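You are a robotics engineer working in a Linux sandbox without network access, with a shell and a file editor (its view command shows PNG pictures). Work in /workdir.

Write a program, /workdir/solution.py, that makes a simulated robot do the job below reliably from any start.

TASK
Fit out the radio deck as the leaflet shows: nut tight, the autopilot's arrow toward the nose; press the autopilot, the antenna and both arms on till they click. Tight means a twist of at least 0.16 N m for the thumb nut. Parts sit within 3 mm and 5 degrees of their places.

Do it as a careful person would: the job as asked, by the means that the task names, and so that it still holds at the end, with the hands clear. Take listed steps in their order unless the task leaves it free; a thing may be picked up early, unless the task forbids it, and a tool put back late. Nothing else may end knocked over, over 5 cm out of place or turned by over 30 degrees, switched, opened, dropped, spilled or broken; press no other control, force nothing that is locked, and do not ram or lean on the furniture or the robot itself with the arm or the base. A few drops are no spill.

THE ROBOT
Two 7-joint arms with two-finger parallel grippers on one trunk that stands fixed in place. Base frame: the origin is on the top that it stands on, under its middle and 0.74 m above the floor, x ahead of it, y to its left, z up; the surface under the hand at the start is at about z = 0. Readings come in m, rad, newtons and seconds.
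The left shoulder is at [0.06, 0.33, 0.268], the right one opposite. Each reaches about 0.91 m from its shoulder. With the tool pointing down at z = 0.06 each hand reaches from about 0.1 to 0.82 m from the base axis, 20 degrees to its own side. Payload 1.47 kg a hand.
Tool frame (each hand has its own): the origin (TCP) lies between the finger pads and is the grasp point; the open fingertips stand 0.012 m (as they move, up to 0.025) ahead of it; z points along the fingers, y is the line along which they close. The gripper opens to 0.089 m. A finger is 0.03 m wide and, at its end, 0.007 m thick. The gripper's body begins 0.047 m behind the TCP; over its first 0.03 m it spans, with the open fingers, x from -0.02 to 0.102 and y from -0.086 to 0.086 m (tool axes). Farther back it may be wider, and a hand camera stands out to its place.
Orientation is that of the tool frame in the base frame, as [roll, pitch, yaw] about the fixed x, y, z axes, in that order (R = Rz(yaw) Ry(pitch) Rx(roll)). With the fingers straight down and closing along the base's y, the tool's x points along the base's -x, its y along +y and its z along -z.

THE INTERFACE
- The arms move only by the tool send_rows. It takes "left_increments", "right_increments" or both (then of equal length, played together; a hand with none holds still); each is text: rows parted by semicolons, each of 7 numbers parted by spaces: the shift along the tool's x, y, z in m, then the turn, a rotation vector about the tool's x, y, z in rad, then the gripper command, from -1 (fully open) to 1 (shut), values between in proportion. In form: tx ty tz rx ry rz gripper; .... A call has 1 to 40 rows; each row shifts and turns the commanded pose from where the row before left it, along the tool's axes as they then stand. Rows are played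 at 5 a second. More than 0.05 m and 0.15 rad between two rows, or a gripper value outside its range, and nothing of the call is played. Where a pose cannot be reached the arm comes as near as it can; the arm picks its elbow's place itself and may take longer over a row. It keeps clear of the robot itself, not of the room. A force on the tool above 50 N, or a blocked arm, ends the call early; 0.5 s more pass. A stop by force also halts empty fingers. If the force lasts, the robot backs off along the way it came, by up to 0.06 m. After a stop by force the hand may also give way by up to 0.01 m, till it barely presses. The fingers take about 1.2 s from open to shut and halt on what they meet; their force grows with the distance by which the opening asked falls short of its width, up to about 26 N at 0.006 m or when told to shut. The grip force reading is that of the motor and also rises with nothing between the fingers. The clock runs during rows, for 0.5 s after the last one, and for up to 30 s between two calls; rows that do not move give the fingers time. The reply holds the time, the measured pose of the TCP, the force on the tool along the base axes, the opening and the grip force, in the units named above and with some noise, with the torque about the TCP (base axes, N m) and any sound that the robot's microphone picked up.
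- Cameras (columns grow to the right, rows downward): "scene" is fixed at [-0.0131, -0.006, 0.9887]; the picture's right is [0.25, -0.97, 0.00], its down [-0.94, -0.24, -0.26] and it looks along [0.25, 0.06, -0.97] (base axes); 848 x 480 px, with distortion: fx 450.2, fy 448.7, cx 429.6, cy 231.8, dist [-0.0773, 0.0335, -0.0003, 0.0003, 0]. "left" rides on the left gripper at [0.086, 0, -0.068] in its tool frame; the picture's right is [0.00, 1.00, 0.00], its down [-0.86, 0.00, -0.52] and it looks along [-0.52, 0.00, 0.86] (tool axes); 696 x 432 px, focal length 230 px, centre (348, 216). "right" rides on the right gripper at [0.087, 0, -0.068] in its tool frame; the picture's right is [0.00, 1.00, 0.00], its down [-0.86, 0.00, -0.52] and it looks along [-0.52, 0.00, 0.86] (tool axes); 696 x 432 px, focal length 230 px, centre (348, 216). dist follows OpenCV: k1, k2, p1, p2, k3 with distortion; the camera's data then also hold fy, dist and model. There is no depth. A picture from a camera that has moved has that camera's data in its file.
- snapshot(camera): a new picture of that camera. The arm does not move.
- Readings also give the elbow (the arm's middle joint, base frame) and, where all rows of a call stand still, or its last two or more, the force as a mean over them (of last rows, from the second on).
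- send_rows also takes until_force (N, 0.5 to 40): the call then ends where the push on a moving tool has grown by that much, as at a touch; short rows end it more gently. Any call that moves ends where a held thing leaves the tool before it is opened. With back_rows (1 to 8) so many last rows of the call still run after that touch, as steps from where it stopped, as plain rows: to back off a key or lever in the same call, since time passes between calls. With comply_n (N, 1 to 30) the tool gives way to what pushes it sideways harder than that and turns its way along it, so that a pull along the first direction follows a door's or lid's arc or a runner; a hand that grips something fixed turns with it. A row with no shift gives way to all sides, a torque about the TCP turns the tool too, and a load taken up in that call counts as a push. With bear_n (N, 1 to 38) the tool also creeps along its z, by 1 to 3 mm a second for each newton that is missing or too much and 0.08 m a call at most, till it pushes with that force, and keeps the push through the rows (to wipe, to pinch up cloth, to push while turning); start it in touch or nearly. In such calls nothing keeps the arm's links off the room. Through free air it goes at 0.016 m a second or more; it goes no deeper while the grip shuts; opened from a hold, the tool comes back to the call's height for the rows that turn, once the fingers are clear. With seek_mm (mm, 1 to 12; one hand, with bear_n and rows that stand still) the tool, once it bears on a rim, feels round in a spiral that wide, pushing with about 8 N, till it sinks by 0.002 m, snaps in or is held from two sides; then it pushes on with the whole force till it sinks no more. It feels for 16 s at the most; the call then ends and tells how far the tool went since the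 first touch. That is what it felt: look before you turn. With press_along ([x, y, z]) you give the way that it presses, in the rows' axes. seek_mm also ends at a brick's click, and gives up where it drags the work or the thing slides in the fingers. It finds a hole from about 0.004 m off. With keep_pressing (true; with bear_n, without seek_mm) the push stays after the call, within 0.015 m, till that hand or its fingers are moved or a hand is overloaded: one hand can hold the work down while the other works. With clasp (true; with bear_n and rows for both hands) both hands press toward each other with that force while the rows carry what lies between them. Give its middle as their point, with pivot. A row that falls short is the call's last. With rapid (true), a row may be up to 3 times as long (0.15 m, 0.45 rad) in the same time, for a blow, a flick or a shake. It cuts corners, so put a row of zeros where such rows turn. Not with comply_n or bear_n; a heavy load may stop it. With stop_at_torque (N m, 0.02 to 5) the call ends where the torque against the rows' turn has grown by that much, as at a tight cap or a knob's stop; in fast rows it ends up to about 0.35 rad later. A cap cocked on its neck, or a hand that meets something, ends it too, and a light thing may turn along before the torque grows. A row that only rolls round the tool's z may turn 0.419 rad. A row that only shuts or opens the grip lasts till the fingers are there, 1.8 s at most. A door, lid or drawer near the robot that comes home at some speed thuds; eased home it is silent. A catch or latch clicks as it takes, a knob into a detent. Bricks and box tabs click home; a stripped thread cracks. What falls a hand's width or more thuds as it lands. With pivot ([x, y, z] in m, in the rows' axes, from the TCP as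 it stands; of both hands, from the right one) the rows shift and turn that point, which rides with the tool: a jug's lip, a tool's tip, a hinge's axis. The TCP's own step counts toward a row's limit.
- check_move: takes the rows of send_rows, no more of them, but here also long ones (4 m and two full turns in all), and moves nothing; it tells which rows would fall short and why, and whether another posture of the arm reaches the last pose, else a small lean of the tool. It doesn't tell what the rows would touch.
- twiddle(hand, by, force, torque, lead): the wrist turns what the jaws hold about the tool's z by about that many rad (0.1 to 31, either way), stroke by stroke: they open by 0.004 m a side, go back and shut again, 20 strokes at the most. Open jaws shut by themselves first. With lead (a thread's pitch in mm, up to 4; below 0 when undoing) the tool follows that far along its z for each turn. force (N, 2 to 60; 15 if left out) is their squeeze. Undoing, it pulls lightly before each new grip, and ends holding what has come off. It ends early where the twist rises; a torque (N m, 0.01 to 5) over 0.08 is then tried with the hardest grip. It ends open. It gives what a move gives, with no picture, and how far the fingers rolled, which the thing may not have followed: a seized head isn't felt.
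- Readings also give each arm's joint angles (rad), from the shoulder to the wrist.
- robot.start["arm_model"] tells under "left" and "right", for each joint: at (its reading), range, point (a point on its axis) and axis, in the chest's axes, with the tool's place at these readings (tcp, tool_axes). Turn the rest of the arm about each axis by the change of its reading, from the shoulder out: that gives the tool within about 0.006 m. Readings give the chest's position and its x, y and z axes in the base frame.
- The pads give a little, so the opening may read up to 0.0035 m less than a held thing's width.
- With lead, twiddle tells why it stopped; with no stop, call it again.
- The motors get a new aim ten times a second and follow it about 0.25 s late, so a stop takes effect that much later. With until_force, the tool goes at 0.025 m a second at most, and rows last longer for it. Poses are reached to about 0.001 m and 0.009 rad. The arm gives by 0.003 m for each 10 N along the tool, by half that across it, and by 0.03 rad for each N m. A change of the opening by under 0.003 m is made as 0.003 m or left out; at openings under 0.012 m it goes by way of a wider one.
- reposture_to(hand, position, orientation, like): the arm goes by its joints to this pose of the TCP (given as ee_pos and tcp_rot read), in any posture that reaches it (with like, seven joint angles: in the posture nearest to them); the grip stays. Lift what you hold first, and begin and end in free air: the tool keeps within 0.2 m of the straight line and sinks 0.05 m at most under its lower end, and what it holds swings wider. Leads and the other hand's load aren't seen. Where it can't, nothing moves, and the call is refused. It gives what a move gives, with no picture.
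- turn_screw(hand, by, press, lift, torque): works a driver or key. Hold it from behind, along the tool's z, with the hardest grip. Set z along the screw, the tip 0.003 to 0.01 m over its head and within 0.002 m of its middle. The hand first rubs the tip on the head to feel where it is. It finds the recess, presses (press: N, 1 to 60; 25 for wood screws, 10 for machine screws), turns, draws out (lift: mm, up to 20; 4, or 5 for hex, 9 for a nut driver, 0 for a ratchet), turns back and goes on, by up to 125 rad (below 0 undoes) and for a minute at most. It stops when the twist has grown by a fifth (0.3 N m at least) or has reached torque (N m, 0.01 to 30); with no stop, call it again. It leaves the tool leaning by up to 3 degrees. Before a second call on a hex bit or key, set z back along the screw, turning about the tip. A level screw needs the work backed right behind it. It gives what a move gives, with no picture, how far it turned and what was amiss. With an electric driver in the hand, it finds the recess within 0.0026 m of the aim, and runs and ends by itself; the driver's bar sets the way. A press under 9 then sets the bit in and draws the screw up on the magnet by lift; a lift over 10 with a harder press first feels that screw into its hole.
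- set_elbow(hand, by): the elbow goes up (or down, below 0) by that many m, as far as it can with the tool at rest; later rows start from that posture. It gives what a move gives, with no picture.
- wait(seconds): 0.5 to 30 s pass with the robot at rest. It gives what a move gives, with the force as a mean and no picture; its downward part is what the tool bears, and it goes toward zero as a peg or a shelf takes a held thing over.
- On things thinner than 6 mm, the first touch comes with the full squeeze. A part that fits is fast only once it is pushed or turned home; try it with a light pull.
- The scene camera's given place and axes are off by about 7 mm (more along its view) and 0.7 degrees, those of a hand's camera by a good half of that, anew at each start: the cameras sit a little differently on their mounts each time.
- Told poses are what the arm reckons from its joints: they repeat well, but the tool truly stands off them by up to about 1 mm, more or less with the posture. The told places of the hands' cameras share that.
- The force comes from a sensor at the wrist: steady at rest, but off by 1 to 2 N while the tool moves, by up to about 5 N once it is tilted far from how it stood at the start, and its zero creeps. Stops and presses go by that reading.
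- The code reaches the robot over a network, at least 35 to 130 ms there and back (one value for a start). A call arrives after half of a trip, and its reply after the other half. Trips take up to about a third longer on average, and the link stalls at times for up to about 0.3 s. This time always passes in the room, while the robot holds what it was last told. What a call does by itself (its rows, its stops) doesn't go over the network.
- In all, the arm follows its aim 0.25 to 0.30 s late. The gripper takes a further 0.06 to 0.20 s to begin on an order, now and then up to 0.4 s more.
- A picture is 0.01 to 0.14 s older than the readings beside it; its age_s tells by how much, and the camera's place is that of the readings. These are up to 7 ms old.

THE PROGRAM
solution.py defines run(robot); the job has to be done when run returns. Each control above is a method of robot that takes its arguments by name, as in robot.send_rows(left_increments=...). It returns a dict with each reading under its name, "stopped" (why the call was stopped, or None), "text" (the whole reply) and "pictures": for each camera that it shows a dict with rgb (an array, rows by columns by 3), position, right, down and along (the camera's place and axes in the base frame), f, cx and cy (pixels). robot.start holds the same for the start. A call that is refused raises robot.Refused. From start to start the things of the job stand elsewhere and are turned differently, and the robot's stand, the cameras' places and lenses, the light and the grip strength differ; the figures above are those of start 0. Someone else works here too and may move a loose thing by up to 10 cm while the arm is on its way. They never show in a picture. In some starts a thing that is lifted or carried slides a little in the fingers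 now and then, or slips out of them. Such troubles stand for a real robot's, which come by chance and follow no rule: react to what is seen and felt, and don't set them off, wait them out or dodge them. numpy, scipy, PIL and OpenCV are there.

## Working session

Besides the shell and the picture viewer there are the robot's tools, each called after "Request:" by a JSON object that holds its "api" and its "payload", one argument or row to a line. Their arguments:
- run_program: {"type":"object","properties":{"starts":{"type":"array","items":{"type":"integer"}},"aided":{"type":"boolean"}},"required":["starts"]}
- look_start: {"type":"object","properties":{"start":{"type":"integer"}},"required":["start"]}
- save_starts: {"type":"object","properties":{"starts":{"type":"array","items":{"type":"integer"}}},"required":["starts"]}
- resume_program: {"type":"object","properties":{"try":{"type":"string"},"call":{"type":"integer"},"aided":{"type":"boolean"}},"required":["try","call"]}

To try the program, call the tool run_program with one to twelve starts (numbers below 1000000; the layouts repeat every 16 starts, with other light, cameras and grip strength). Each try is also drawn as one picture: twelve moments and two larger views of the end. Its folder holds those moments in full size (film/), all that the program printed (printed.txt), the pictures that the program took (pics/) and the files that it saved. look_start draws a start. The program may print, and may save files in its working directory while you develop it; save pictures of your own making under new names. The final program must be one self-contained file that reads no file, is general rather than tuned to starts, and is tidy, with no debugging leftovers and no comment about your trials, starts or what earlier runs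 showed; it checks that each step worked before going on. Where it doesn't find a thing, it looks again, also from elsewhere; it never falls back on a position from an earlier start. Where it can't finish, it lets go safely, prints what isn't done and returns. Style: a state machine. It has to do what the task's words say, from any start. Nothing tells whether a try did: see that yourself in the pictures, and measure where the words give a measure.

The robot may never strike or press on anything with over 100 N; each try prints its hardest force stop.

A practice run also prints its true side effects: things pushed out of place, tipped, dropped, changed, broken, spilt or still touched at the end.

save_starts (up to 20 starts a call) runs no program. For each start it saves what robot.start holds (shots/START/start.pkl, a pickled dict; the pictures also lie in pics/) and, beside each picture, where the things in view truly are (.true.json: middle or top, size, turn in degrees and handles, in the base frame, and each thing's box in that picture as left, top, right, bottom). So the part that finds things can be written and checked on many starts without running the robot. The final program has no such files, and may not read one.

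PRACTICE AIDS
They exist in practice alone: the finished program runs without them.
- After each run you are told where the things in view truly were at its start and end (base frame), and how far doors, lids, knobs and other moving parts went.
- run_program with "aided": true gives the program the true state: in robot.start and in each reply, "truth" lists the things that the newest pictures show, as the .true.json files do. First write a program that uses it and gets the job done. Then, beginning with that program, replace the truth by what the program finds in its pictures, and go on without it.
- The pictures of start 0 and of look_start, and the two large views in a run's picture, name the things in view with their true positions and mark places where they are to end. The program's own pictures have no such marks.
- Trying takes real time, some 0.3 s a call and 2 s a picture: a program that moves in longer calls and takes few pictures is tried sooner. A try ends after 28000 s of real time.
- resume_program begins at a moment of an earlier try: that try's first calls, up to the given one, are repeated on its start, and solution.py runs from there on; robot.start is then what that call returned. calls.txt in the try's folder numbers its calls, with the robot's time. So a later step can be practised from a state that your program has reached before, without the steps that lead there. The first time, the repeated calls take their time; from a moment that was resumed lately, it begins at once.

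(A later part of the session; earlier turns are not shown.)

```bash
cd /workdir && cat src/d_view.py src/e_edges.py src/g_find.py
```

```text
# ---------------------------------------------------------------- pictures

def camera_pose(picture):
    return pose(picture['position'], turn(turn_vector(np.c_[picture['right'], picture['down'], picture['along']])))


class View:
    """A picture of a hand's camera, and what is known to stand in it."""

    def __init__(self, picture, arm):
        self.rgb = picture['rgb'].astype(np.float32)
        self.f, self.centre = picture['f'], np.array([picture['cx'], picture['cy']]) - 0.5
        self.told, self.arm, self.gripper = camera_pose(picture), arm, gripper_shape(arm.opening)
        self.tool = self.told @ inverse(arm.mount)
        grey = self.rgb.mean(2)
        self.size = np.array(grey.shape[::-1])
        self.grain = max(0.6, 1.5 * np.median(np.abs(grey - cv2.blur(grey, (3, 3)))))
        self.coarse_rays = self.rays(np.mgrid[0:self.size[1]:2, 0:self.size[0]:2][::-1].reshape(2, -1).T + 0.5)
        self.layers = {}
        self.expect([])
        self.likeness = self.compare_colours()

    @property
    def pose(self):
        return self.told @ self.arm.mount_error

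    def project(self, points):
        return points[..., :2] / np.maximum(points[..., 2:], 1e-3) * self.f + self.centre

    def rays(self, pixels):
        return np.c_[(pixels - self.centre) / self.f, np.ones(len(pixels))]

    def inside(self, pixels, margin):
        return ((pixels > margin) & (pixels < self.size - 1 - margin)).all(-1)

    def sample(self, pixels):
        return cv2.remap(self.rgb, pixels.astype(np.float32), None, cv2.INTER_CUBIC, borderMode=cv2.BORDER_REPLICATE)

    def compare_colours(self):
        """For each colour and pixel, 1 where no other colour fits better, falling to 0."""
        smooth = cv2.GaussianBlur(self.rgb, (0, 0), 0.7) + 8
        tones = np.log(smooth) @ TONE_OF_LOGS
        ground = apply(self.pose, self.coarse_rays * np.minimum(self.depth, 9)[:, None])
        bench = (self.backdrop == TABLE) & (np.abs(ground[:, 0] - 0.28) < 0.2) & (np.abs(ground[:, 1] - 0.2) < 0.5)
        samples = tones[::2, ::2].reshape(-1, 3)[bench]
        table = np.median(samples, 0) if self.arm.table_tone is None else self.arm.table_tone
        for _ in range(3):
            alike = samples[(np.abs(samples - table) < (0.6, 0.04, 0.02)).all(1)]
            table = np.median(alike, 0) if len(alike) > 1000 else table
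        if self.arm.table_tone is None:
            self.arm.table_tone = table
        noise = np.array([0, 0.5, 0.4], np.float32) * np.float32(self.grain) / smooth.mean(2, keepdims=True)
        odds = []
        for mean, spread in TONES[TABLE:].astype(np.float32):
            variance = spread ** 2 + noise ** 2
            distance = ((tones - (table + mean)) ** 2 / variance) @ np.ones(3, np.float32)
            odds.append(-3.5 * np.log1p(distance / 4) - 0.5 * np.log(variance[..., 0] * variance[..., 1] * variance[..., 2]))
        odds = np.array(odds)
        likeness = np.clip(1.15 + (odds - np.maximum(odds.max(0), 2)) / 3.5, 0, 1)
        return np.concatenate([np.ones_like(likeness[:2]), likeness]).astype(np.float16)

    def expect(self, things):
        """Lets the picture's backdrop be the table, the gripper and these things."""
        sink = -self.coarse_rays @ self.pose[2, :3]
        self.depth = np.where(sink > 1e-3, self.pose[2, 3] / np.maximum(sink, 1e-3), np.inf)
        self.backdrop = np.where(sink > 1e-3, TABLE, NOTHING)
        self.scene = []
        self.add(self.gripper, self.tool)
        for thing in things:
            self.add(thing.shape, thing.pose)

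    def add(self, shape, place):
        t = inverse(self.pose) @ place
        key = shape, t.tobytes()
        if key not in self.layers:
            depth, colour, _ = shape.cast(inverse(t)[:3, 3], self.coarse_rays @ t[:3, :3])
            hit = np.flatnonzero(np.isfinite(depth))
            self.layers[key] = hit, depth[hit], colour[hit]
        hit, depth, colour = self.layers[key]
        nearer = depth < self.depth[hit]
        if nearer.any():
            self.depth[hit[nearer]], self.backdrop[hit[nearer]] = depth[nearer], colour[nearer]
            self.scene.append((shape, t))

    def behind(self, points):
        """For points in the camera's frame: their pixels, the backdrop's colour there and whether they are in sight."""
        pixels = self.project(points)
        column, row = np.moveaxis(np.clip(pixels + 0.5, 0, self.size - 1).astype(int), -1, 0)
        cell = row // 2 * (self.size[0] // 2) + column // 2
        in_sight = self.inside(pixels, 1) & (points[..., 2] > 0.02) & (points[..., 2] * 0.98 - 0.002 < self.depth[cell])
        return row, column, self.backdrop[cell], in_sight

    def evidence(self, points, colours):
        """How much better these colours explain the picture at the points than the backdrop does, and what is in sight."""
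        row, column, backdrop, in_sight = self.behind(points)
        rival = np.maximum(self.likeness[backdrop, row, column].astype(np.float32), 0.35)
        return (self.likeness[colours, row, column] - rival) * in_sight, in_sight

    def rate(self, skin, places):
        """The evidence, in pixels, for a thing with this skin at each of the places."""
        points, normals, colours = skin
        t = (inverse(self.pose) @ places).astype(np.float32)
        axes = t[:, :3, :3].transpose(0, 2, 1)
        seen = points.astype(np.float32) @ axes + t[:, None, :3, 3]
        area = -np.einsum('nmk,nmk->nm', normals.astype(np.float32) @ axes, seen) / np.maximum(seen[..., 2], 0.02) ** 3
        return (self.evidence(seen, colours)[0] * np.maximum(area, 0)).sum(1) * self.f ** 2

    def weigh(self, shape, place):
        """The same, pixel by pixel, for one place; also how many pixels are in sight and how many there could be."""
        t = inverse(self.pose) @ place
        corners = self.project(apply(t, shape.corners))
        low, high = np.maximum(corners.min(0), -100), np.minimum(corners.max(0), self.size + 100)
        if (high <= low).any() or apply(t, shape.middle)[2] < 0.03:
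            return np.zeros(3)
        stride = int(np.sqrt((high - low).prod() / 4000)) + 1
        rays = self.rays(np.mgrid[int(low[0]):high[0] + 1:stride, int(low[1]):high[1] + 1:stride].reshape(2, -1).T)
        depth, colour, _ = cast_scene([(shape, t)], rays)
        hit = np.isfinite(depth)
        gain, in_sight = self.evidence(rays[hit] * depth[hit, None], colour[hit])
        return np.array([gain.sum(), in_sight.sum(), hit.sum()]) * stride ** 2
# ---------------------------------------------------------------- fitting shapes to the edges in pictures

def cast_scene(scene, rays):
    """Casts rays from the origin at a list of (shape, pose in the camera's frame)."""
    depth, colour, normal = np.full(len(rays), np.inf), np.full(len(rays), NOTHING), np.zeros((len(rays), 3))
    for shape, t in scene:
        d, c, n = shape.cast(-t[:3, :3].T @ t[:3, 3], rays @ t[:3, :3])
        nearer = d < depth
        depth[nearer], colour[nearer], normal[nearer] = d[nearer], c[nearer], n[nearer] @ t[:3, :3].T
    return depth, colour, normal


class Outline:
    """Points on the edges of a shape that a picture should show, and where the picture has those edges."""

    def __init__(self, view, shape, t, others=(), spacing=3.0):
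        self.view = view
        a, b, na, nb = shape.edges.transpose(1, 0, 2)
        eye = -t[:3, :3].T @ t[:3, 3]
        front_a, front_b = ((eye - a) * na).sum(1) > 0, ((eye - a) * nb).sum(1) > 0
        ca, cb = apply(t, a), apply(t, b)
        use = (front_a != front_b) | (front_a & ((na * nb).sum(1) < 0.5))
        use = np.flatnonzero(use & (ca[:, 2] > 0.01) & (cb[:, 2] > 0.01))
        lengths = np.minimum(np.linalg.norm(view.project(ca[use]) - view.project(cb[use]), axis=1), 900)
        ends = np.cumsum(lengths)
        at = np.arange(spacing / 2, ends[-1] if len(ends) else 0, spacing)
        k = np.searchsorted(ends, at)
        self.edge, self.share = use[k], ((ends[k] - at) / lengths[k])[:, None]
        self.points = self.on(shape)
        seen = apply(t, self.points)
        self.pixels = view.project(seen)
        tangent = view.project(seen + 1e-3 * (cb - ca)[self.edge]) - self.pixels
        self.normals = tangent[:, ::-1] * (1, -1) / np.linalg.norm(tangent, axis=1)[:, None]
        self.keep(view.inside(self.pixels, 4))
        probes = self.pixels + np.array([-2.4, -0.3, 0.3, 2.4])[:, None, None] * self.normals
        depth, colour, normal = cast_scene([(shape, t), *others], view.rays(probes.reshape(-1, 2)))
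        depth, colour, normal = np.minimum(depth, 9).reshape(4, -1), colour.reshape(4, -1), normal.reshape(4, -1, 3)
        own = apply(t, self.points)[:, 2]
        unhidden = np.maximum(depth[1], depth[2]) > own - 0.002
        unhidden &= np.minimum(depth[1], depth[2]) > own - 0.004
        step = np.abs(depth[1] - depth[2]) > 0.004
        crease = (normal[1] * normal[2]).sum(1) < 0.6
        alone = (colour[0] == colour[1]) & (colour[2] == colour[3]) & (colour != UNKNOWN).all(0)
        self.contrast = PALETTE[colour[2]] - PALETTE[colour[1]]
        self.sides = colour[1:3].T
        self.keep(unhidden & alone & ((colour[1] != colour[2]) | step | crease))

    def on(self, shape):
        a, b = shape.edges[self.edge, 0], shape.edges[self.edge, 1]
        return a * self.share + b * (1 - self.share)

    def keep(self, mask):
        for name, value in list(vars(self).items()):
            if name != 'view':
                setattr(self, name, value[mask])

    def search(self, t, reach):
        """Looks across each edge, within reach (pixels) of where the pose t puts it, for the picture's edge."""
        pixels = self.view.project(apply(t, self.points))
        if not len(pixels):
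            self.found, self.weights = pixels, np.zeros(0)
            return
        steps = np.arange(-reach - 1.5, reach + 1.6, 0.5)
        tangents = self.normals[:, ::-1] * (1, -1)
        line = pixels[:, None] + steps[:, None] * self.normals[:, None]
        profile = sum(self.view.sample(line + k * tangents[:, None]) for k in (-1, 0, 1)) / 3
        slope = (profile[:, 4:] + profile[:, 3:-1] - profile[:, 1:-3] - profile[:, :-4]) / 3
        steps = steps[2:-2]
        strength = np.linalg.norm(slope, axis=2)
        size = np.linalg.norm(self.contrast, axis=1)
        agreement = (slope * self.contrast[:, None]).sum(2) / (strength * size[:, None] + 1e-6)
        known = (size > 45) & (self.sides != NOTHING).all(1)
        liking = np.where(known[:, None], np.clip(0.45 + agreement, 0.08, 1), np.clip(0.85 + 0.3 * agreement, 0, 1))
        peak = (strength[:, 1:-1] >= strength[:, :-2]) & (strength[:, 1:-1] > strength[:, 2:])
        merit = np.sqrt(strength) * liking * np.exp(-0.5 * (steps / (0.7 * reach + 0.5)) ** 2)
        best = (merit[:, 1:-1] * peak).argmax(1)
        rows = np.arange(len(best))
        low, top, high = (strength[rows, best + k] for k in range(3))
        offset = steps[best + 1] + 0.25 * np.clip((high - low) / np.maximum(2 * top - low - high, 1e-6), -1, 1)
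        self.found = pixels + offset[:, None] * self.normals
        clarity = np.maximum(top - 1.5 * self.view.grain, 0)
        self.weights = peak[rows, best] * liking[rows, best + 1] * clarity / (clarity + 4 * self.view.grain)

    def misses(self, t, points=None):
        seen = self.view.project(apply(t, self.points if points is None else points))
        return ((seen - self.found) * self.normals).sum(1)

    def support(self, t):
        """How many points on the edges between different colours the picture bears out, and how many there are."""
        plain = self.sides[:, 0] != self.sides[:, 1]
        good = (np.abs(self.misses(t)) < 1.0) & (self.weights > 0.15)
        return good[plain].sum(), plain.sum()


def fit(targets, spread, reaches, spacing=3.0):
    """Finds the parameters with which shapes lie on the edges of pictures.

    Each target is (view, shape, placing, others): placing(parameters) is the shape's pose in the camera's frame and
    others(parameters) what else stands there. The parameters are expected to be zero, give or take the spread.
    Returns them, their covariance and each target's support (good points, all points).
    """
    spread = np.asarray(spread, float)
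    x = np.zeros(len(spread))
    nudges = np.eye(len(x)) * 1e-5
    for k, reach in enumerate(reaches):
        if k < 2 or k == len(reaches) - 2:
            outlines = [Outline(view, shape, placing(x), others(x), spacing) for view, shape, placing, others in targets]
        slopes = []
        for outline, (_, _, placing, _) in zip(outlines, targets):
            outline.search(placing(x), reach)
            base = outline.misses(placing(x))
            slopes.append(np.column_stack([base] + [(outline.misses(placing(x + n)) - base) / 1e-5 for n in nudges]))
        slopes, sure = np.vstack(slopes), np.concatenate([o.weights for o in outlines])
        base, jacobian = slopes[:, 0], slopes[:, 1:]
        step = np.zeros(len(x))
        for width in np.geomspace(reach, max(0.25 * reach, 0.45), 6):
            weights = sure / (1 + ((base + jacobian @ step) / width) ** 2) ** 2
            normal = jacobian.T @ (weights[:, None] * jacobian) + np.diag(spread ** -2)
            step = -np.linalg.solve(normal, jacobian.T @ (weights * base) + x / spread ** 2)
        x = x + step
    return x, np.linalg.inv(normal), np.array([o.support(t[2](x)) for o, t in zip(outlines, targets)])
# ---------------------------------------------------------------- finding things

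# How far a pose may be off, in shifts and turns: of a thing that lies still, that is held, that is fixed and that is free
LYING, HELD = (0.006, 0.006, 0.0004, 0.003, 0.003, 0.15), (0.002, 0.001, 0.002, 0.02, 0.08, 0.05)
FIXED, FREE = (0.002, 0.002, 0.001, 0.002, 0.002, 0.005), (0.003, 0.003, 0.003, 0.1, 0.1, 0.1)


class Sighting:
    """A pose of a thing, fitted to pictures, and how well they bear it out."""

    def __init__(self, kind, place, views, spread=LYING, reaches=(4, 2.5, 2), axes=None):
        about = pose(apply(place, kind.shape.middle), axes)

        def moved(x):
            return about @ twist(x) @ inverse(about) @ place

        def target(view):
            from_base = inverse(view.pose)
            return view, kind.shape, lambda x: from_base @ moved(x), lambda x: view.scene

        x, self.covariance, support = fit([target(view) for view in views], spread, reaches, 2 + 20 * kind.shape.radius)
        self.pose = moved(x)
        good, edges = support.sum(0)
        gain, self.pixels, whole = sum(view.weigh(kind.shape, self.pose) for view in views)
        self.support, self.agreement = good / max(edges, 12), gain / max(self.pixels, 30)
        self.share = self.pixels / max(whole, 1)
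        self.score = gain * self.support ** 1.5
        self.merit = self.support + min(self.agreement, 0.45) / 2
        self.sound = self.support > 0.6 and self.agreement > 0.15 and self.merit > 0.82


def grid(*lines):
    return np.stack(np.meshgrid(*lines, indexing='ij'), -1).reshape(-1, len(lines))


def flat_poses(rows):
    """Poses on the table for rows of x, y and yaw."""
    t = np.tile(np.eye(4), (len(rows), 1, 1))
    t[:, :2, 3] = rows[:, :2]
    t[:, 0, 0] = t[:, 1, 1] = np.cos(rows[:, 2])
    t[:, 1, 0] = np.sin(rows[:, 2])
    t[:, 0, 1] = -t[:, 1, 0]
    return t


def climb(kind, rest, row, steps, views):
    """Improves the x, y and yaw of a resting thing by the colours alone; returns the evidence and the pose."""
    for shrink in (0.5, 0.5, 0.25):
        rows = row + grid(*[(-1, 0, 1)] * 3) * steps * shrink
        scores = sum(view.rate(kind.skin, flat_poses(rows) @ rest) for view in views)
        row = rows[scores.argmax()]
    return scores.max(), flat_poses(row[None])[0] @ rest


def best_views(views, spot, radius, count=3):
    """The pictures that show most of the surroundings of a spot."""
    ring = np.array(spot) + grid((-0.5, 0, 0.5), (-0.5, 0, 0.5), [0]) * radius
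    worth = []
    for view in views:
        seen = apply(inverse(view.pose), ring)
        worth.append(view.behind(seen)[3].mean() ** 2 / (seen[4] ** 2).sum())
    return [views[k] for k in np.argsort(worth)[::-1][:count] if worth[k] > 0.15 * max(worth)]


def seeds(kind, views, zone, count):
    """Spots within the zone (lowest and highest x and y) where the pictures have much of the kind's unexplained colour."""
    xs, ys = (np.arange(low, high, 0.002) for low, high in np.transpose(zone))
    height = np.clip(apply(kind.stances[0], kind.anchor)[2], 0.01, 0.022)
    points, total, weight = grid(xs, ys, [height]), 0, 1e-6
    for view in views:
        seen = apply(inverse(view.pose), points)
        gain, in_sight = view.evidence(seen, kind.colour)
        nearness = in_sight / (seen ** 2).sum(1)
        total, weight = total + np.maximum(gain, 0) * nearness, weight + nearness
    blur = np.clip(kind.shape.radius / 3, 0.004, 0.012) / 0.002
    amount = ndimage.gaussian_filter((total / weight).reshape(len(xs), len(ys)), blur)
    peaks = np.flatnonzero((amount == ndimage.maximum_filter(amount, int(4 * blur))) & (amount > 0.04))
    return points[peaks[np.argsort(-amount.ravel()[peaks])[:count]]]


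def leaders(entries, count, share):
    """The best entries by their first item, as far as they reach that share of the best."""
    ranked = sorted(entries, key=lambda entry: -entry[0])
    return [entry for entry in ranked[:count] if entry[0] > max(share * ranked[0][0], 0)]


def search_at(kind, spot, views, levels=(0,)):
    """The best sighting of a thing of this kind that lies still near the spot, on any side and on any of the levels."""
    views = best_views(views, spot, kind.shape.radius)
    if not views:
        return None
    step = min(kind.shape.radius / 4, 0.012)
    steps, finalists = np.array([step, step, rad(15)]), []
    for level in levels:
        for rest in kind.stances:
            rest = shifted(rest, Z * level - apply(rest, kind.anchor) * (1, 1, 0))
            arc = 360 // len(kind.symmetries) if abs(rest[2, 2]) > 0.99 else 360
            rows = grid(*[np.arange(-2, 3)] * 2, np.arange(arc // 15)) * steps + (*spot[:2], 0)
            scores = sum(view.rate(kind.skin, flat_poses(rows) @ rest) for view in views)
            sectors = np.round((rows[:, 2] - rows[scores.argmax(), 2]) / rad(60)) % 6
            for sector in np.unique(sectors):
                best = np.where(sectors == sector, scores, -np.inf).argmax()
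                finalists.append((scores[best], rest, rows[best]))
    places = [climb(kind, rest, row, steps, views)[1] for _, rest, row in leaders(finalists, 12, 0.6)]
    finalists = [(sum(view.weigh(kind.shape, place)[0] for view in views), place) for place in places]
    sightings = [Sighting(kind, place, views) for _, place in leaders(finalists, 7, 0.7)]
    return max(sightings, key=lambda sighting: sighting.score, default=None)


def search(kind, views, zone, count=5, levels=(0,)):
    """The best sound sighting of a thing of this kind within the zone."""
    sightings = []
    for spot in seeds(kind, views, zone, count):
        sightings.append(search_at(kind, spot, views, levels))
        if sightings[-1] and sightings[-1].merit > 1.05:
            break
    for s in sightings: s and note(kind.name, 'at', s.pose[:3, 3], f'up {s.pose[2, 2]:.2f} score {s.score:.0f} agree {s.agreement:.2f} support {s.support:.2f} px {s.pixels:.0f} share {s.share:.2f}')  #dev
    return max((s for s in sightings if s and s.sound), key=lambda s: s.merit, default=None)


def find_standing(kind, views, xs, ys, yaws):
    """The best pose of a large upright thing among these places and turns, with the evidence for it."""
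    rows = grid(xs, ys, yaws)
    scores = sum(np.concatenate([view.rate(kind.skin, flat_poses(piece)) for piece in np.array_split(rows, 20)])
                 for view in views)
    steps = np.array([line[1] - line[0] for line in (xs, ys, yaws)])
    return climb(kind, np.eye(4), rows[scores.argmax()], steps, views)


def calibrate(arm, views, deck, others, doubt):
    """Finds how the hand's camera sits on its mount, from pictures of the deck; returns the deck's pose as it sees it."""
    def target(view):
        def from_base(x):
            return inverse(view.told @ twist(x[:6]))

        def scene(x):
            return [(view.gripper, from_base(x) @ view.tool)] + [(t.shape, from_base(x) @ t.pose) for t in others]

        return view, deck.shape, lambda x: from_base(x) @ deck.pose @ flat_pose(*x[6:]), scene

    x, _, support = fit([target(view) for view in views], [0.004] * 3 + [0.01] * 3 + doubt, (12, 8, 5, 3, 2, 2))
    note('calibrated', arm.name, x * 1000, support.T)  #dev
    if support[:, 0].sum() < max(0.7 * support[:, 1].sum(), 200):
        raise Trouble(f'the {arm.name} camera does not see the deck well')
    arm.mount_error, arm.calibrated = twist(x[:6]), True
    return deck.pose @ flat_pose(*x[6:])
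def note(*a): pass  #dev
def mm(v): return np.round(np.asarray(v) * 1000, 1)  #dev
def diff(a, b, c=(0, 0, 0)): return f'{mm(apply(b, c) - apply(a, c))} {np.degrees(turn_vector(b[:3, :3] @ a[:3, :3].T)).round(1)}'  #dev
def tell(s): return f'sup {s.support:.2f} agr {s.agreement:.2f} px {s.pixels:.0f} share {s.share:.2f} sd {mm(np.sqrt(np.diag(s.covariance))[:3])}'  #dev
```

```bash
cd /workdir && cat src/h_room.py src/i_plan.py src/j_eyes.py
```

```text
# ---------------------------------------------------------------- the room

SIDE_WALL = -0.76  # to the right of the deck
CELL, LEVELS = 0.005, np.arange(0, 0.051, 0.01)


def hand_boxes(narrow, wide):
    """Boxes in the tool's frame round the gripper at all openings between two; y counts to both sides."""
    near, far, tip = narrow * 500, wide * 500, fingertip(narrow) * 1000
    return np.array([[(-16.7, near - 0.3, 0), (16.7, far + 8, tip)], [(-9.5, near, 0), (9.5, far + 14.5, tip - 7.2)],
                     [(-19, near, 0), (19, far + 45, tip - 37)], [(-30, -1, 0), (30, 64, -44)],
                     [(0, -1, 0), (108, 34, -44)]]) / 1000


def headroom(boxes, tools, points, table=True):
    """How far each of the tool poses can go on along its z before one of the boxes meets a point or the table."""
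    room = np.full(len(tools), 1.0)
    for first in range(0, len(tools) if len(points) else 0, 200):
        piece = tools[first:first + 200]
        local = piece[:, :3, :3].transpose(0, 2, 1).astype(np.float32) @ (points.T - piece[:, :3, 3:]).astype(np.float32)
        x, y, z = local[:, 0], np.abs(local[:, 1]), local[:, 2]
        for low, high in boxes.astype(np.float32):
            under = (x > low[0]) & (x < high[0]) & (y > low[1]) & (y < high[1]) & (z > -0.2)
            room[first:first + 200] = np.minimum(room[first:first + 200], np.where(under, z, 1).min(1) - high[2])
    if table:
        corners = np.array([(x, s * high[1], high[2]) for low, high in boxes for x in (low[0], high[0]) for s in (-1, 1)])
        heights = (tools[:, 2, :3] @ corners.T).min(1) + tools[:, 2, 3] - 0.001
        room = np.minimum(room, heights / np.maximum(-tools[:, 2, 2], 0.1))
    return room


def thinned(points, spacing):
    return points[np.unique(np.round(points / spacing).astype(int) @ (1, 2000, 4000000), return_index=True)[1]]


class Room:
    """The things on the table, where it has been seen bare, and how the arms get about among them."""

    def __init__(self, arms):
        self.stand = Thing(Kind('stand', stand_shape([arm.shoulder for arm in arms]), UNKNOWN), np.eye(4))
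        self.deck, self.boards = Thing(DECK), []
        self.loose = [Thing(kind) for kind in LOOSE]
        self.cells = grid(np.arange(0, 0.7, CELL), np.arange(-0.45, 0.95, CELL), LEVELS).reshape(140, -1, len(LEVELS), 3)
        self.seen, self.free = np.zeros((2, *self.cells.shape[:3]), bool)
        self.bench = np.zeros(self.cells.shape[:2], bool)
        self.clutter, self.failures = np.zeros((0, 3)), []

    def things(self, *without):
        return [t for t in (self.stand, self.deck, *self.boards, *self.loose) if t.pose is not None and t not in without]

    def covered(self, *without):
        """For each cell of the table, its distance from the nearest known thing."""
        empty = np.ones(self.cells.shape[:2], bool)
        for thing in self.things(*without):
            index = np.round((apply(thing.pose, thing.shape.cloud) - self.cells[0, 0, 0])[:, :2] / CELL).astype(int)
            empty[tuple(np.clip(index, 0, np.array(empty.shape) - 1).T)] = False
        return ndimage.distance_transform_edt(empty) * CELL

    def chart(self, views):
        """Notes where these pictures show the bare table; what none of them sees through is clutter."""
        for view in views:
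            row, column, backdrop, in_sight = view.behind(apply(inverse(view.pose), self.cells))
            in_sight &= backdrop == TABLE
            bench, brown = (in_sight & (view.likeness[colour, row, column] > 0.7) for colour in (TABLE, BROWN))
            self.seen |= in_sight
            self.free |= bench | brown
            self.bench |= bench[..., 0]
        solid = np.logical_and.accumulate(~self.free, 2) & (self.seen[..., 0] & (self.covered() > 0.02))[..., None]
        solid = ndimage.binary_opening(solid, np.ones((2, 2, 1)))
        self.clutter = self.cells[solid & ~ndimage.binary_erosion(solid)]

    def obstacles(self, spot, radius, *without):
        """Points on all that stands round the spot: dense near it, sparse farther off."""
        points = np.vstack([self.clutter] + [apply(t.pose, t.shape.cloud) for t in self.things(*without)])
        distance = np.linalg.norm(points - spot, axis=1)
        return np.vstack([points[distance < radius], thinned(points[(distance >= radius) & (distance < radius + 0.19)], 0.014)])

    def posture_is_clear(self, arm, joints):
        """Whether the arm's links keep off the table, the wall, the leaflets and the stand."""
        links = arm.links(joints)
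        clear = links[..., 2].min(1) > 0.09
        if self.deck.pose is not None:
            clear &= links[..., 1].min(1) > self.deck.pose[1, 3] + SIDE_WALL + 0.07
        for thing, points in [(self.stand, links[:, 8:])] + [(board, links) for board in self.boards]:
            gaps = thing.shape.gap(apply(inverse(thing.pose), points).reshape(-1, 3))
            clear &= gaps.reshape(len(links), -1).min(1) > (0.05 if thing is self.stand else 0.075)
        return clear

    def strain(self, arm, tools):
        """What speaks against each tool pose for the arm: endless where it is out of reach."""
        if not len(tools):
            return np.zeros(0)
        joints, good = arm.solve(tools)
        cost = 0.25 * (joints[:, 6] / 2.85) ** 4 + 0.3 * (joints[:, 4] / 1.9) ** 2 + np.maximum(1.1 - joints[:, 3], 0)
        return np.where(good & self.posture_is_clear(arm, joints), cost, np.inf)

    def way_is_clear(self, arm, stops):
        """Whether the arm and its load get by the joints from one posture to the next without coming near anything."""
        boxes = hand_boxes(0.011, arm.opening)
        if arm.load:
            corners = apply(arm.in_hand, arm.load.shape.corners)
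            boxes = np.vstack([boxes, [[(corners[:, 0].min(), 0, 0), np.abs(corners).max(0) * (0, 1, 0) + corners.max(0) * (1, 0, 1)]]])
        boxes[:, 0, 1] = 0
        boxes += np.array([-1, 1])[:, None] * 0.006
        for start, end in zip(stops, stops[1:]):
            joints = np.linspace(start, end, int(np.abs(end - start).max() / 0.04) + 2)[1:]
            tools = arm.forward(joints)[0]
            points = np.vstack([self.clutter] + [apply(t.pose, t.shape.cloud) for t in self.things(self.stand)])
            points = thinned(points[points[:, 2] > tools[:, 2, 3].min() - 0.13], 0.006)
            if (headroom(boxes, tools, points) < 0).any() or not self.posture_is_clear(arm, joints).all():
                return False
        return True

    def routes(self, arm, target):
        """Lists of stops on the way to the target, the lowest and shortest first."""
        yield [target]
        start = arm.tool
        (start_joints, end_joints), _ = arm.solve([start, target])
        halfway = arm.forward((start_joints + end_joints)[None] / 2)[0][0]
        middle, top = (start[:3, 3] + target[:3, 3]) / 2, max(start[2, 3], target[2, 3])
        for rise in (0.015, 0.04, 0.09, 0.16, 0.26):
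            up = [shifted(end, Z * (top + rise - end[2, 3])) for end in (start, target)]
            for x in (middle[0], 0.33):
                via = pose((x, middle[1], top + rise), halfway[:3, :3])
                yield [via, target]
                yield [up[0], via, up[1], target]

    def try_travel(self, arm, target):
        """Takes the tool to the target through free air, if there is a way."""
        for route in self.routes(arm, target):
            joints, good = arm.solve(route)
            if good.all() and self.way_is_clear(arm, [arm.joints, *joints]):
                if all(arm.reposture(stop) for stop in route):
                    return True
                if arm.stopped:
                    raise Trouble(f'the {arm.name} arm was stopped on its way')
        return False

    def travel(self, arm, target):
        if not self.try_travel(arm, target):
            raise Trouble(f'the {arm.name} arm finds no free way')

    def free_spots(self, thing):
        """Places on the bare bench with room for the thing and the fingers, and how much room is to spare."""
        clearance = np.minimum(self.covered(thing), ndimage.distance_transform_edt(ndimage.binary_closing(
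            self.bench | (self.covered() < 0.01), iterations=2)) * CELL)[::4, ::4] - thing.shape.radius
        roomy = clearance > 0.012
        return self.cells[::4, ::4, 0][roomy], clearance[roomy]
# ---------------------------------------------------------------- choosing grips and places

DEPTHS = np.arange(-0.024, 0.0165, 0.001)
SHIFTS = np.array([0, 3, -3, 6, -6, 11, -11, 19, -19, 30, -30]) / 1000
WIDE_JAWS, SNUG_JAWS = ((0.006, 0), (0.0025, 0.8)), ((0.003, 0), (0.0018, 0.3))  # room beside each finger, its cost
REGRIP, STEEPEST, CARRY_HEIGHT = 6.0, rad(62), 0.085


def along(tools, distance):
    return tools @ pose(Z * distance)


def backed_off(tools, height=CARRY_HEIGHT):
    """Tool poses drawn back along their z till the fingertips are above all that lies on the table."""
    tools = np.array(tools)
    lack = np.maximum(height + 0.03 - tools[..., 2, 3], 0.03)
    tools[..., :3, 3] += tools[..., :3, 2] * (lack / np.minimum(tools[..., 2, 2], -0.1))[..., None]
    return tools


@functools.cache
class Grips:
    """The lines along which the jaws can come onto a kind of thing, and the cost of a hold at each depth on them."""

    def __init__(self, kind):
        tools, widths, costs = [], [], []
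        for number, (axis, middle, size) in enumerate(kind.pinches):
            across, u, v = np.roll(np.eye(3), -axis, 0)
            flat = middle + grid(*[[0] if k == axis else np.linspace(-0.5, 0.5, 17) for k in range(3)]) * size
            width, tip = size[axis], fingertip(size[axis])
            lines = []
            for angle, side in grid(rad(np.arange(0, 360, 15)), (1, -1)):
                z = np.cos(angle) * u + np.sin(angle) * v
                x = np.cross(side * across, z)
                lines += [pose(middle + x * shift - z * tip, np.c_[x, side * across, z])
                          for shift in SHIFTS if abs(shift) < np.abs(x) @ size / 2 + 0.006]
            lines = np.array(lines)
            local = (flat - lines[:, None, :3, 3]) @ lines[:, :3, :3]
            bite = (tip + DEPTHS[:, None] - local[:, None, :, 2]) * (np.abs(local[:, None, :, 0]) < 0.0145)
            touching = (bite > 0.0005) & (bite < 0.032)
            count = np.maximum(touching.sum(2), 0.1)
            lever = touching @ (flat - middle) / count[..., None]
            off_centre = (touching @ local[:, :, :1])[..., 0] / count
            cost = (np.log(count.max() / count) + ((lever / (0.011, 0.011, 0.04)) ** 2).sum(2) + (off_centre / 0.012) ** 2
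                    + 8 * DEPTHS + 0.8 * number)
            limit = headroom(hand_boxes(width + 0.003, width + 0.003), lines, kind.shape.cloud, table=False)
            costs.append(np.where((bite.max(2) > 0.0035) & (DEPTHS <= limit[:, None]), cost, np.inf))
            tools.append(lines)
            widths.append(np.full(len(lines), width))
        self.tools, self.widths, self.costs = (np.concatenate(column) for column in (tools, widths, costs))


class Access:
    """What it costs to have the jaws on a thing in one pose, for each line and depth; without an arm, on a bare table."""

    def __init__(self, room, thing, place, jaws, arm=None, steepest=STEEPEST):
        grips = Grips(thing.kind)
        places = place @ thing.kind.symmetries
        tools = places[:, None] @ grips.tools
        tilt = np.arccos(np.clip(-tools[..., 2, 2], -1, 1))
        cost = np.where(tilt < steepest, (tilt / rad(38)) ** 2 + 0.6 * tilt + 6 * np.abs(tools[..., 2, 1]), np.inf)
        cost[np.abs(tools[..., 2, 1]) > 0.3] = np.inf
        points = np.zeros((0, 3))
        if arm:
            points = room.obstacles(apply(place, thing.shape.middle), thing.shape.radius + 0.04, thing)
            for poses in (tools, backed_off(tools)):
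                cost[np.isfinite(cost)] += room.strain(arm, poses[np.isfinite(cost)])
            for failed_arm, failed in room.failures:
                alike = np.abs((tools - failed)[..., :3, :] * (1, 1, 1, 10)).max((2, 3)) < 0.3
                cost += 3 * alike * (failed_arm is arm)
        self.options, tables = [], []
        for spare, price in jaws:
            limit = np.full(cost.shape, -1.0)
            for width in np.unique(grips.widths):
                chosen = np.isfinite(cost) & (grips.widths == width)
                limit[chosen] = headroom(hand_boxes(width, width + 2 * spare), tools[chosen], points) - 0.0006
            self.options += [(copy, spare) for copy in places]
            tables.append(np.where(DEPTHS <= limit[..., None], cost[..., None] + price, np.inf))
        self.tables = np.concatenate(tables)
        self.costs = self.tables.min(0)

    def best(self, line, depth):
        """The thing's pose, among those that look the same, and the room beside each finger."""
        return self.options[self.tables[:, line, depth].argmin()]


class Move:
    """One carry: the grip in the thing's frame, the way out from where it lies, and where it goes."""

    def __init__(self, arm, grip, width, source, spare):
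        self.arm, self.grip, self.width, self.source, self.spare = arm, grip, width, source, spare
        self.way_out, self.target, self.release, self.final = np.zeros(3), None, 0.0, False

    @property
    def tool(self):
        return self.source @ self.grip


class Planner:
    """Plans the next carry of a thing toward its seat, by way of the table if it has to be turned over or fetched."""

    def __init__(self, room, arms, thing, seat, steepest):
        self.room, self.arms, self.thing, self.grips = room, arms, thing, Grips(thing.kind)
        self.seat = Access(room, thing, seat, SNUG_JAWS, arms[0], steepest)
        self.rests = [Access(room, thing, rest, WIDE_JAWS[:1]) for rest in thing.kind.rests]
        self.left_to_do = np.full(len(self.rests), np.inf)
        for _ in range(4):
            self.by_table = np.array([rest.costs + REGRIP + cost for rest, cost in zip(self.rests, self.left_to_do)])
            onward = np.minimum(self.by_table.min(0), self.seat.costs)
            self.left_to_do = np.array([(rest.costs + self.grips.costs + onward).min() for rest in self.rests])

    def totals(self, arm, place):
        """The arm's access to the thing at that place, and the cost of the whole way to the seat for each hold."""
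        access = Access(self.room, self.thing, place, WIDE_JAWS, arm)
        onward = np.minimum(self.by_table.min(0), self.seat.costs) if arm is self.arms[0] else self.by_table.min(0) + 1
        return access, access.costs + self.grips.costs + onward

    def next_move(self):
        candidates = []
        for arm in self.arms:
            if not candidates or min(entry[0] for entry in candidates) > REGRIP:
                access, totals = self.totals(arm, self.thing.pose)
                candidates += [(totals[line].min(), arm, access, line, totals[line].argmin())
                               for line in np.argsort(totals.min(1))[:30] if np.isfinite(totals[line].min())]
        for cost, arm, access, line, depth in sorted(candidates, key=lambda entry: entry[0]):
            move = Move(arm, along(self.grips.tools[line], DEPTHS[depth]), self.grips.widths[line], *access.best(line, depth))
            move.final = arm is self.arms[0] and self.seat.costs[line, depth] <= self.by_table[:, line, depth].min()
            move.cost = cost  #dev
            if move.final:
                move.target, move.release = self.seat.best(line, depth)
            else:
                number = self.by_table[:, line, depth].argmin()
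                rest, move.release = self.rests[number].best(line, depth)
            if self.find_way_out(move) and (move.final or self.find_stopover(move, rest, self.left_to_do[number])):
                return move
        raise Trouble(f'no hand can take the {self.thing.kind.name} where it lies')

    def find_way_out(self, move):
        """Lets the thing rise straight if it can, else after the shortest step aside."""
        shape, boxes = self.thing.shape, hand_boxes(move.width, move.width)
        points = self.room.obstacles(self.thing.middle, shape.radius + 0.06, self.thing)
        local = apply(inverse(move.source), points)
        others = local[(np.linalg.norm(local - shape.middle, axis=1) < shape.radius + 0.06) & (shape.gap(local) > 0.001)]
        steps = grid((0.008, 0.016, 0.026, 0.038, 0.052), rad(np.arange(0, 360, 22.5)))
        for length, heading in [(0, 0), *steps]:
            aside = np.array([length * np.cos(heading), length * np.sin(heading), 0.002 * bool(length)])
            path = [aside * share for share in np.linspace(0, 1, int(length / 0.004) + 1)]
            path += [aside + Z * height for height in np.arange(0.005, 0.05, 0.005)]
            margins = [0.0005] * (len(path) - 9) + [0.003 if length else 0.0005] * 9
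            if any(len(others) and shape.gap(others - shift @ move.source[:3, :3]).min() < margin
                   for shift, margin in zip(path[::-1], margins[::-1])):
                continue
            tools = np.array([shifted(move.tool, shift) for shift in [*path, aside + Z * CARRY_HEIGHT]])
            if (headroom(boxes, tools, points) > -0.001).all() and np.isfinite(self.room.strain(move.arm, tools)).all():
                move.way_out = aside
                return True
        return False

    def put_aside(self, move):
        """Turns a carry into one that ends on the table, with the thing as it now lies in the hand."""
        move.grip, move.final, move.release = inverse(move.arm.in_hand), False, WIDE_JAWS[0][0]
        choices = []
        for rest, cost in zip(self.thing.kind.rests, self.left_to_do):
            places = rest @ self.thing.kind.symmetries
            tools = places @ move.grip
            lack = np.maximum(-headroom(hand_boxes(move.width, move.width), tools, []), 0)
            choices += [(cost + 6 * (1 + tool[2, 2]) + 3000 * short, place, cost)
                        for tool, short, place in zip(tools, lack, places) if tool[2, 2] < -0.4]
        ranked = sorted(choices, key=lambda entry: entry[0])
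        return any(self.find_stopover(move, place, cost) for _, place, cost in ranked[:4])

    def find_stopover(self, move, rest, left_to_do):
        """Chooses a free place on the table from which the thing is well taken up again."""
        room, thing, main = self.room, self.thing, self.arms[0]
        rest = shifted(rest, -apply(rest, thing.shape.middle) * (1, 1, 0))
        spots, clearance = room.free_spots(thing)
        reach = np.linalg.norm((spots - main.shoulder)[:, :2], axis=1)
        costs = (30 * np.maximum(0.05 - clearance, 0) + 12 * np.maximum(np.abs(reach - 0.38) - 0.1, 0)
                 + np.linalg.norm(spots - move.source[:3, 3], axis=1))
        costs += room.strain(move.arm, np.array([tool_pose(spot + Z * 0.03, np.arctan2(*(spot - move.arm.shoulder)[1::-1]))
                                                 for spot in spots])).clip(0, 3)
        choices = []
        for _ in range(min(8, len(spots))):
            best = costs.argmin()
            places = flat_poses(grid(*spots[best, :2, None], rad(np.arange(0, 360, 20)))) @ rest
            tools, points = places @ move.grip, room.obstacles(spots[best], thing.shape.radius + 0.04, thing)
            strain = sum(room.strain(move.arm, t) for t in (tools, backed_off(tools), shifted(tools, Z * CARRY_HEIGHT)))
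            strain[headroom(hand_boxes(move.width, move.width + 2 * move.release + 0.006), tools, points) < -0.001] = np.inf
            choices += [(costs[best] + cost / 3, place) for cost, place in zip(strain, places) if np.isfinite(cost)]
            costs[np.linalg.norm(spots - spots[best], axis=1) < 0.05] = np.inf
        tried = []
        for cost, place in sorted(choices, key=lambda entry: entry[0]):
            if len(tried) < 10 and all(np.abs((place - other)[:3] * (1, 1, 1, 8)).max() > 0.7 for _, other in tried):
                onward = self.totals(main, place)[1].min()
                tried.append((cost + onward, place))
                if onward < left_to_do + 1.2:
                    break
        cost, move.target = min(tried, key=lambda entry: entry[0], default=(np.inf, None))
        return np.isfinite(cost)
# ---------------------------------------------------------------- looking about

class Scout:
    """Takes pictures with the hands' cameras and keeps the room's things up to date."""

    def __init__(self, room):
        self.room = room

    def look(self, arm, *without):
        view = arm.look()
        view.expect(self.room.things(*without))
        return view

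    def looks(self, arm, poses):
        """Pictures from those of the poses that the arm gets to."""
        views = []
        for place in poses:
            if self.room.try_travel(arm, place):
                views.append(self.look(arm))
        if not views:
            raise Trouble(f'the {arm.name} hand gets to no place to look from')
        return views

    def circuit(self, arm, spot, height=0.16):
        """Poses over the spot, or as near to it as the arm can be, with the hand turned three ways."""
        offset = (spot - arm.shoulder)[:2]
        home = arm.shoulder[:2] + 0.3 * unit(unit(offset) + (0.5, 0))
        points = self.room.obstacles(spot, 0.1, self.room.stand)
        poses = []
        for heading in rad([-100, 0, 100]):
            places = np.linspace(spot[:2], home, 15)
            tools = np.array([tool_pose((*p, height), np.arctan2(*(p - arm.shoulder[:2])[::-1]) + heading) for p in places])
            good = (self.room.strain(arm, tools) < 0.6) & (headroom(hand_boxes(0, FULL_OPENING + 0.03), tools, points) > 0.04)
            poses += list(tools[good][:1])
        return poses

    def overview(self):
        deck = self.room.deck.pose
        return ([tool_pose(apply(deck, (0.03, y, 0.23)), 0) for y in (-0.14, 0.09, 0.32)]
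                + [tool_pose(apply(deck, (0.08, y, 0.26)), 0, rad(31)) for y in (0.28, -0.06)])

    def bench(self):
        x, y = self.room.deck.pose[:2, 3]
        return np.array([(0.03, y - 0.33), (x + 0.25, y + 0.46)])

    def show(self, views, *without):
        for view in views:
            view.expect(self.room.things(*without))

    def find_deck(self, views):
        evidence, place = find_standing(DECK, views, np.arange(0.2, 0.5, 0.015), np.arange(-0.2, 0.6, 0.015),
                                        rad(np.arange(-24, 25, 6)))
        if evidence > 2000:
            self.room.deck.pose = place
        return evidence > 2000

    def find_boards(self, views):
        room = self.room
        room.boards = []
        x, y = room.deck.pose[:2, 3]
        for _ in range(3):
            self.show(views)
            evidence, place = find_standing(BOARD, views, x + np.arange(0.11, 0.27, 0.015), y + np.arange(-0.7, 0.9, 0.03),
                                            rad([-3, 0, 3]))
            place = Sighting(BOARD, place, views, (0.01, 0.02, 0.0004, 0.003, 0.003, 0.05), (12, 8, 5, 3)).pose
            note('board', round(evidence), place[:2, 3])  #dev
            if evidence > 1500:
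                room.boards.append(Thing(BOARD, place))

    def find(self, thing, views, zone, **options):
        self.show(views)
        sighting = search(thing.kind, views, zone, **options)
        if sighting:
            thing.pose, thing.near = sighting.pose, None
        return sighting

    def review(self, views, things):
        """Lets the pictures correct the things' poses; those that are gone are lost. Tells whether all is as it was."""
        same = True
        for thing in things:
            self.show(views, thing)
            sighting = Sighting(thing.kind, thing.pose, views)
            shift, angle = apart(thing.pose, sighting.pose)
            if sighting.pixels > 100 and sighting.agreement < 0.05 and sighting.support < 0.55:
                note('gone', thing.kind.name, thing.middle, tell(sighting))  #dev
                thing.lose(thing.middle)
                same = False
            elif sighting.sound and sighting.share > 0.6 and shift > 0.003:
                note('moved', thing.kind.name, diff(thing.pose, sighting.pose), tell(sighting))  #dev
                thing.pose, same = sighting.pose, False
        return same

    def in_hand(self, arm, view):
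        """Sights the held thing, which may have slid or turned between the fingers; None if it isn't made out."""
        kind, tool = arm.load.kind, view.tool
        sightings = [Sighting(kind, tool @ arm.in_hand, [view], HELD, axes=tool[:3, :3])]
        if sightings[0].support < 0.72:
            about = pose(apply(arm.in_hand, kind.shape.middle))
            rows = grid(np.arange(-8, 9, 2) / 1000, [0], np.arange(-6, 13, 2) / 1000, [0], rad(np.arange(-30, 31, 6)), [0])
            places = tool @ about @ np.array([twist(row) for row in rows]) @ inverse(about) @ arm.in_hand
            scores = view.rate(kind.skin, places)
            for _ in range(6):
                best = scores.argmax()
                sightings.append(Sighting(kind, places[best], [view], HELD, axes=tool[:3, :3]))
                scores[np.abs((rows - rows[best]) / (0.003, 1, 0.003, 1, 0.15, 1)).max(1) < 1] = -np.inf
        best = max(sightings, key=lambda s: s.support - 8 * apart(s.pose, tool @ arm.in_hand, kind.shape.middle)[0])
        for s in sightings: note('in hand', '*' * (s is best), diff(arm.in_hand, inverse(tool) @ s.pose, kind.shape.middle), tell(s))  #dev
        return inverse(tool) @ best.pose if best.support > 0.5 else None
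```

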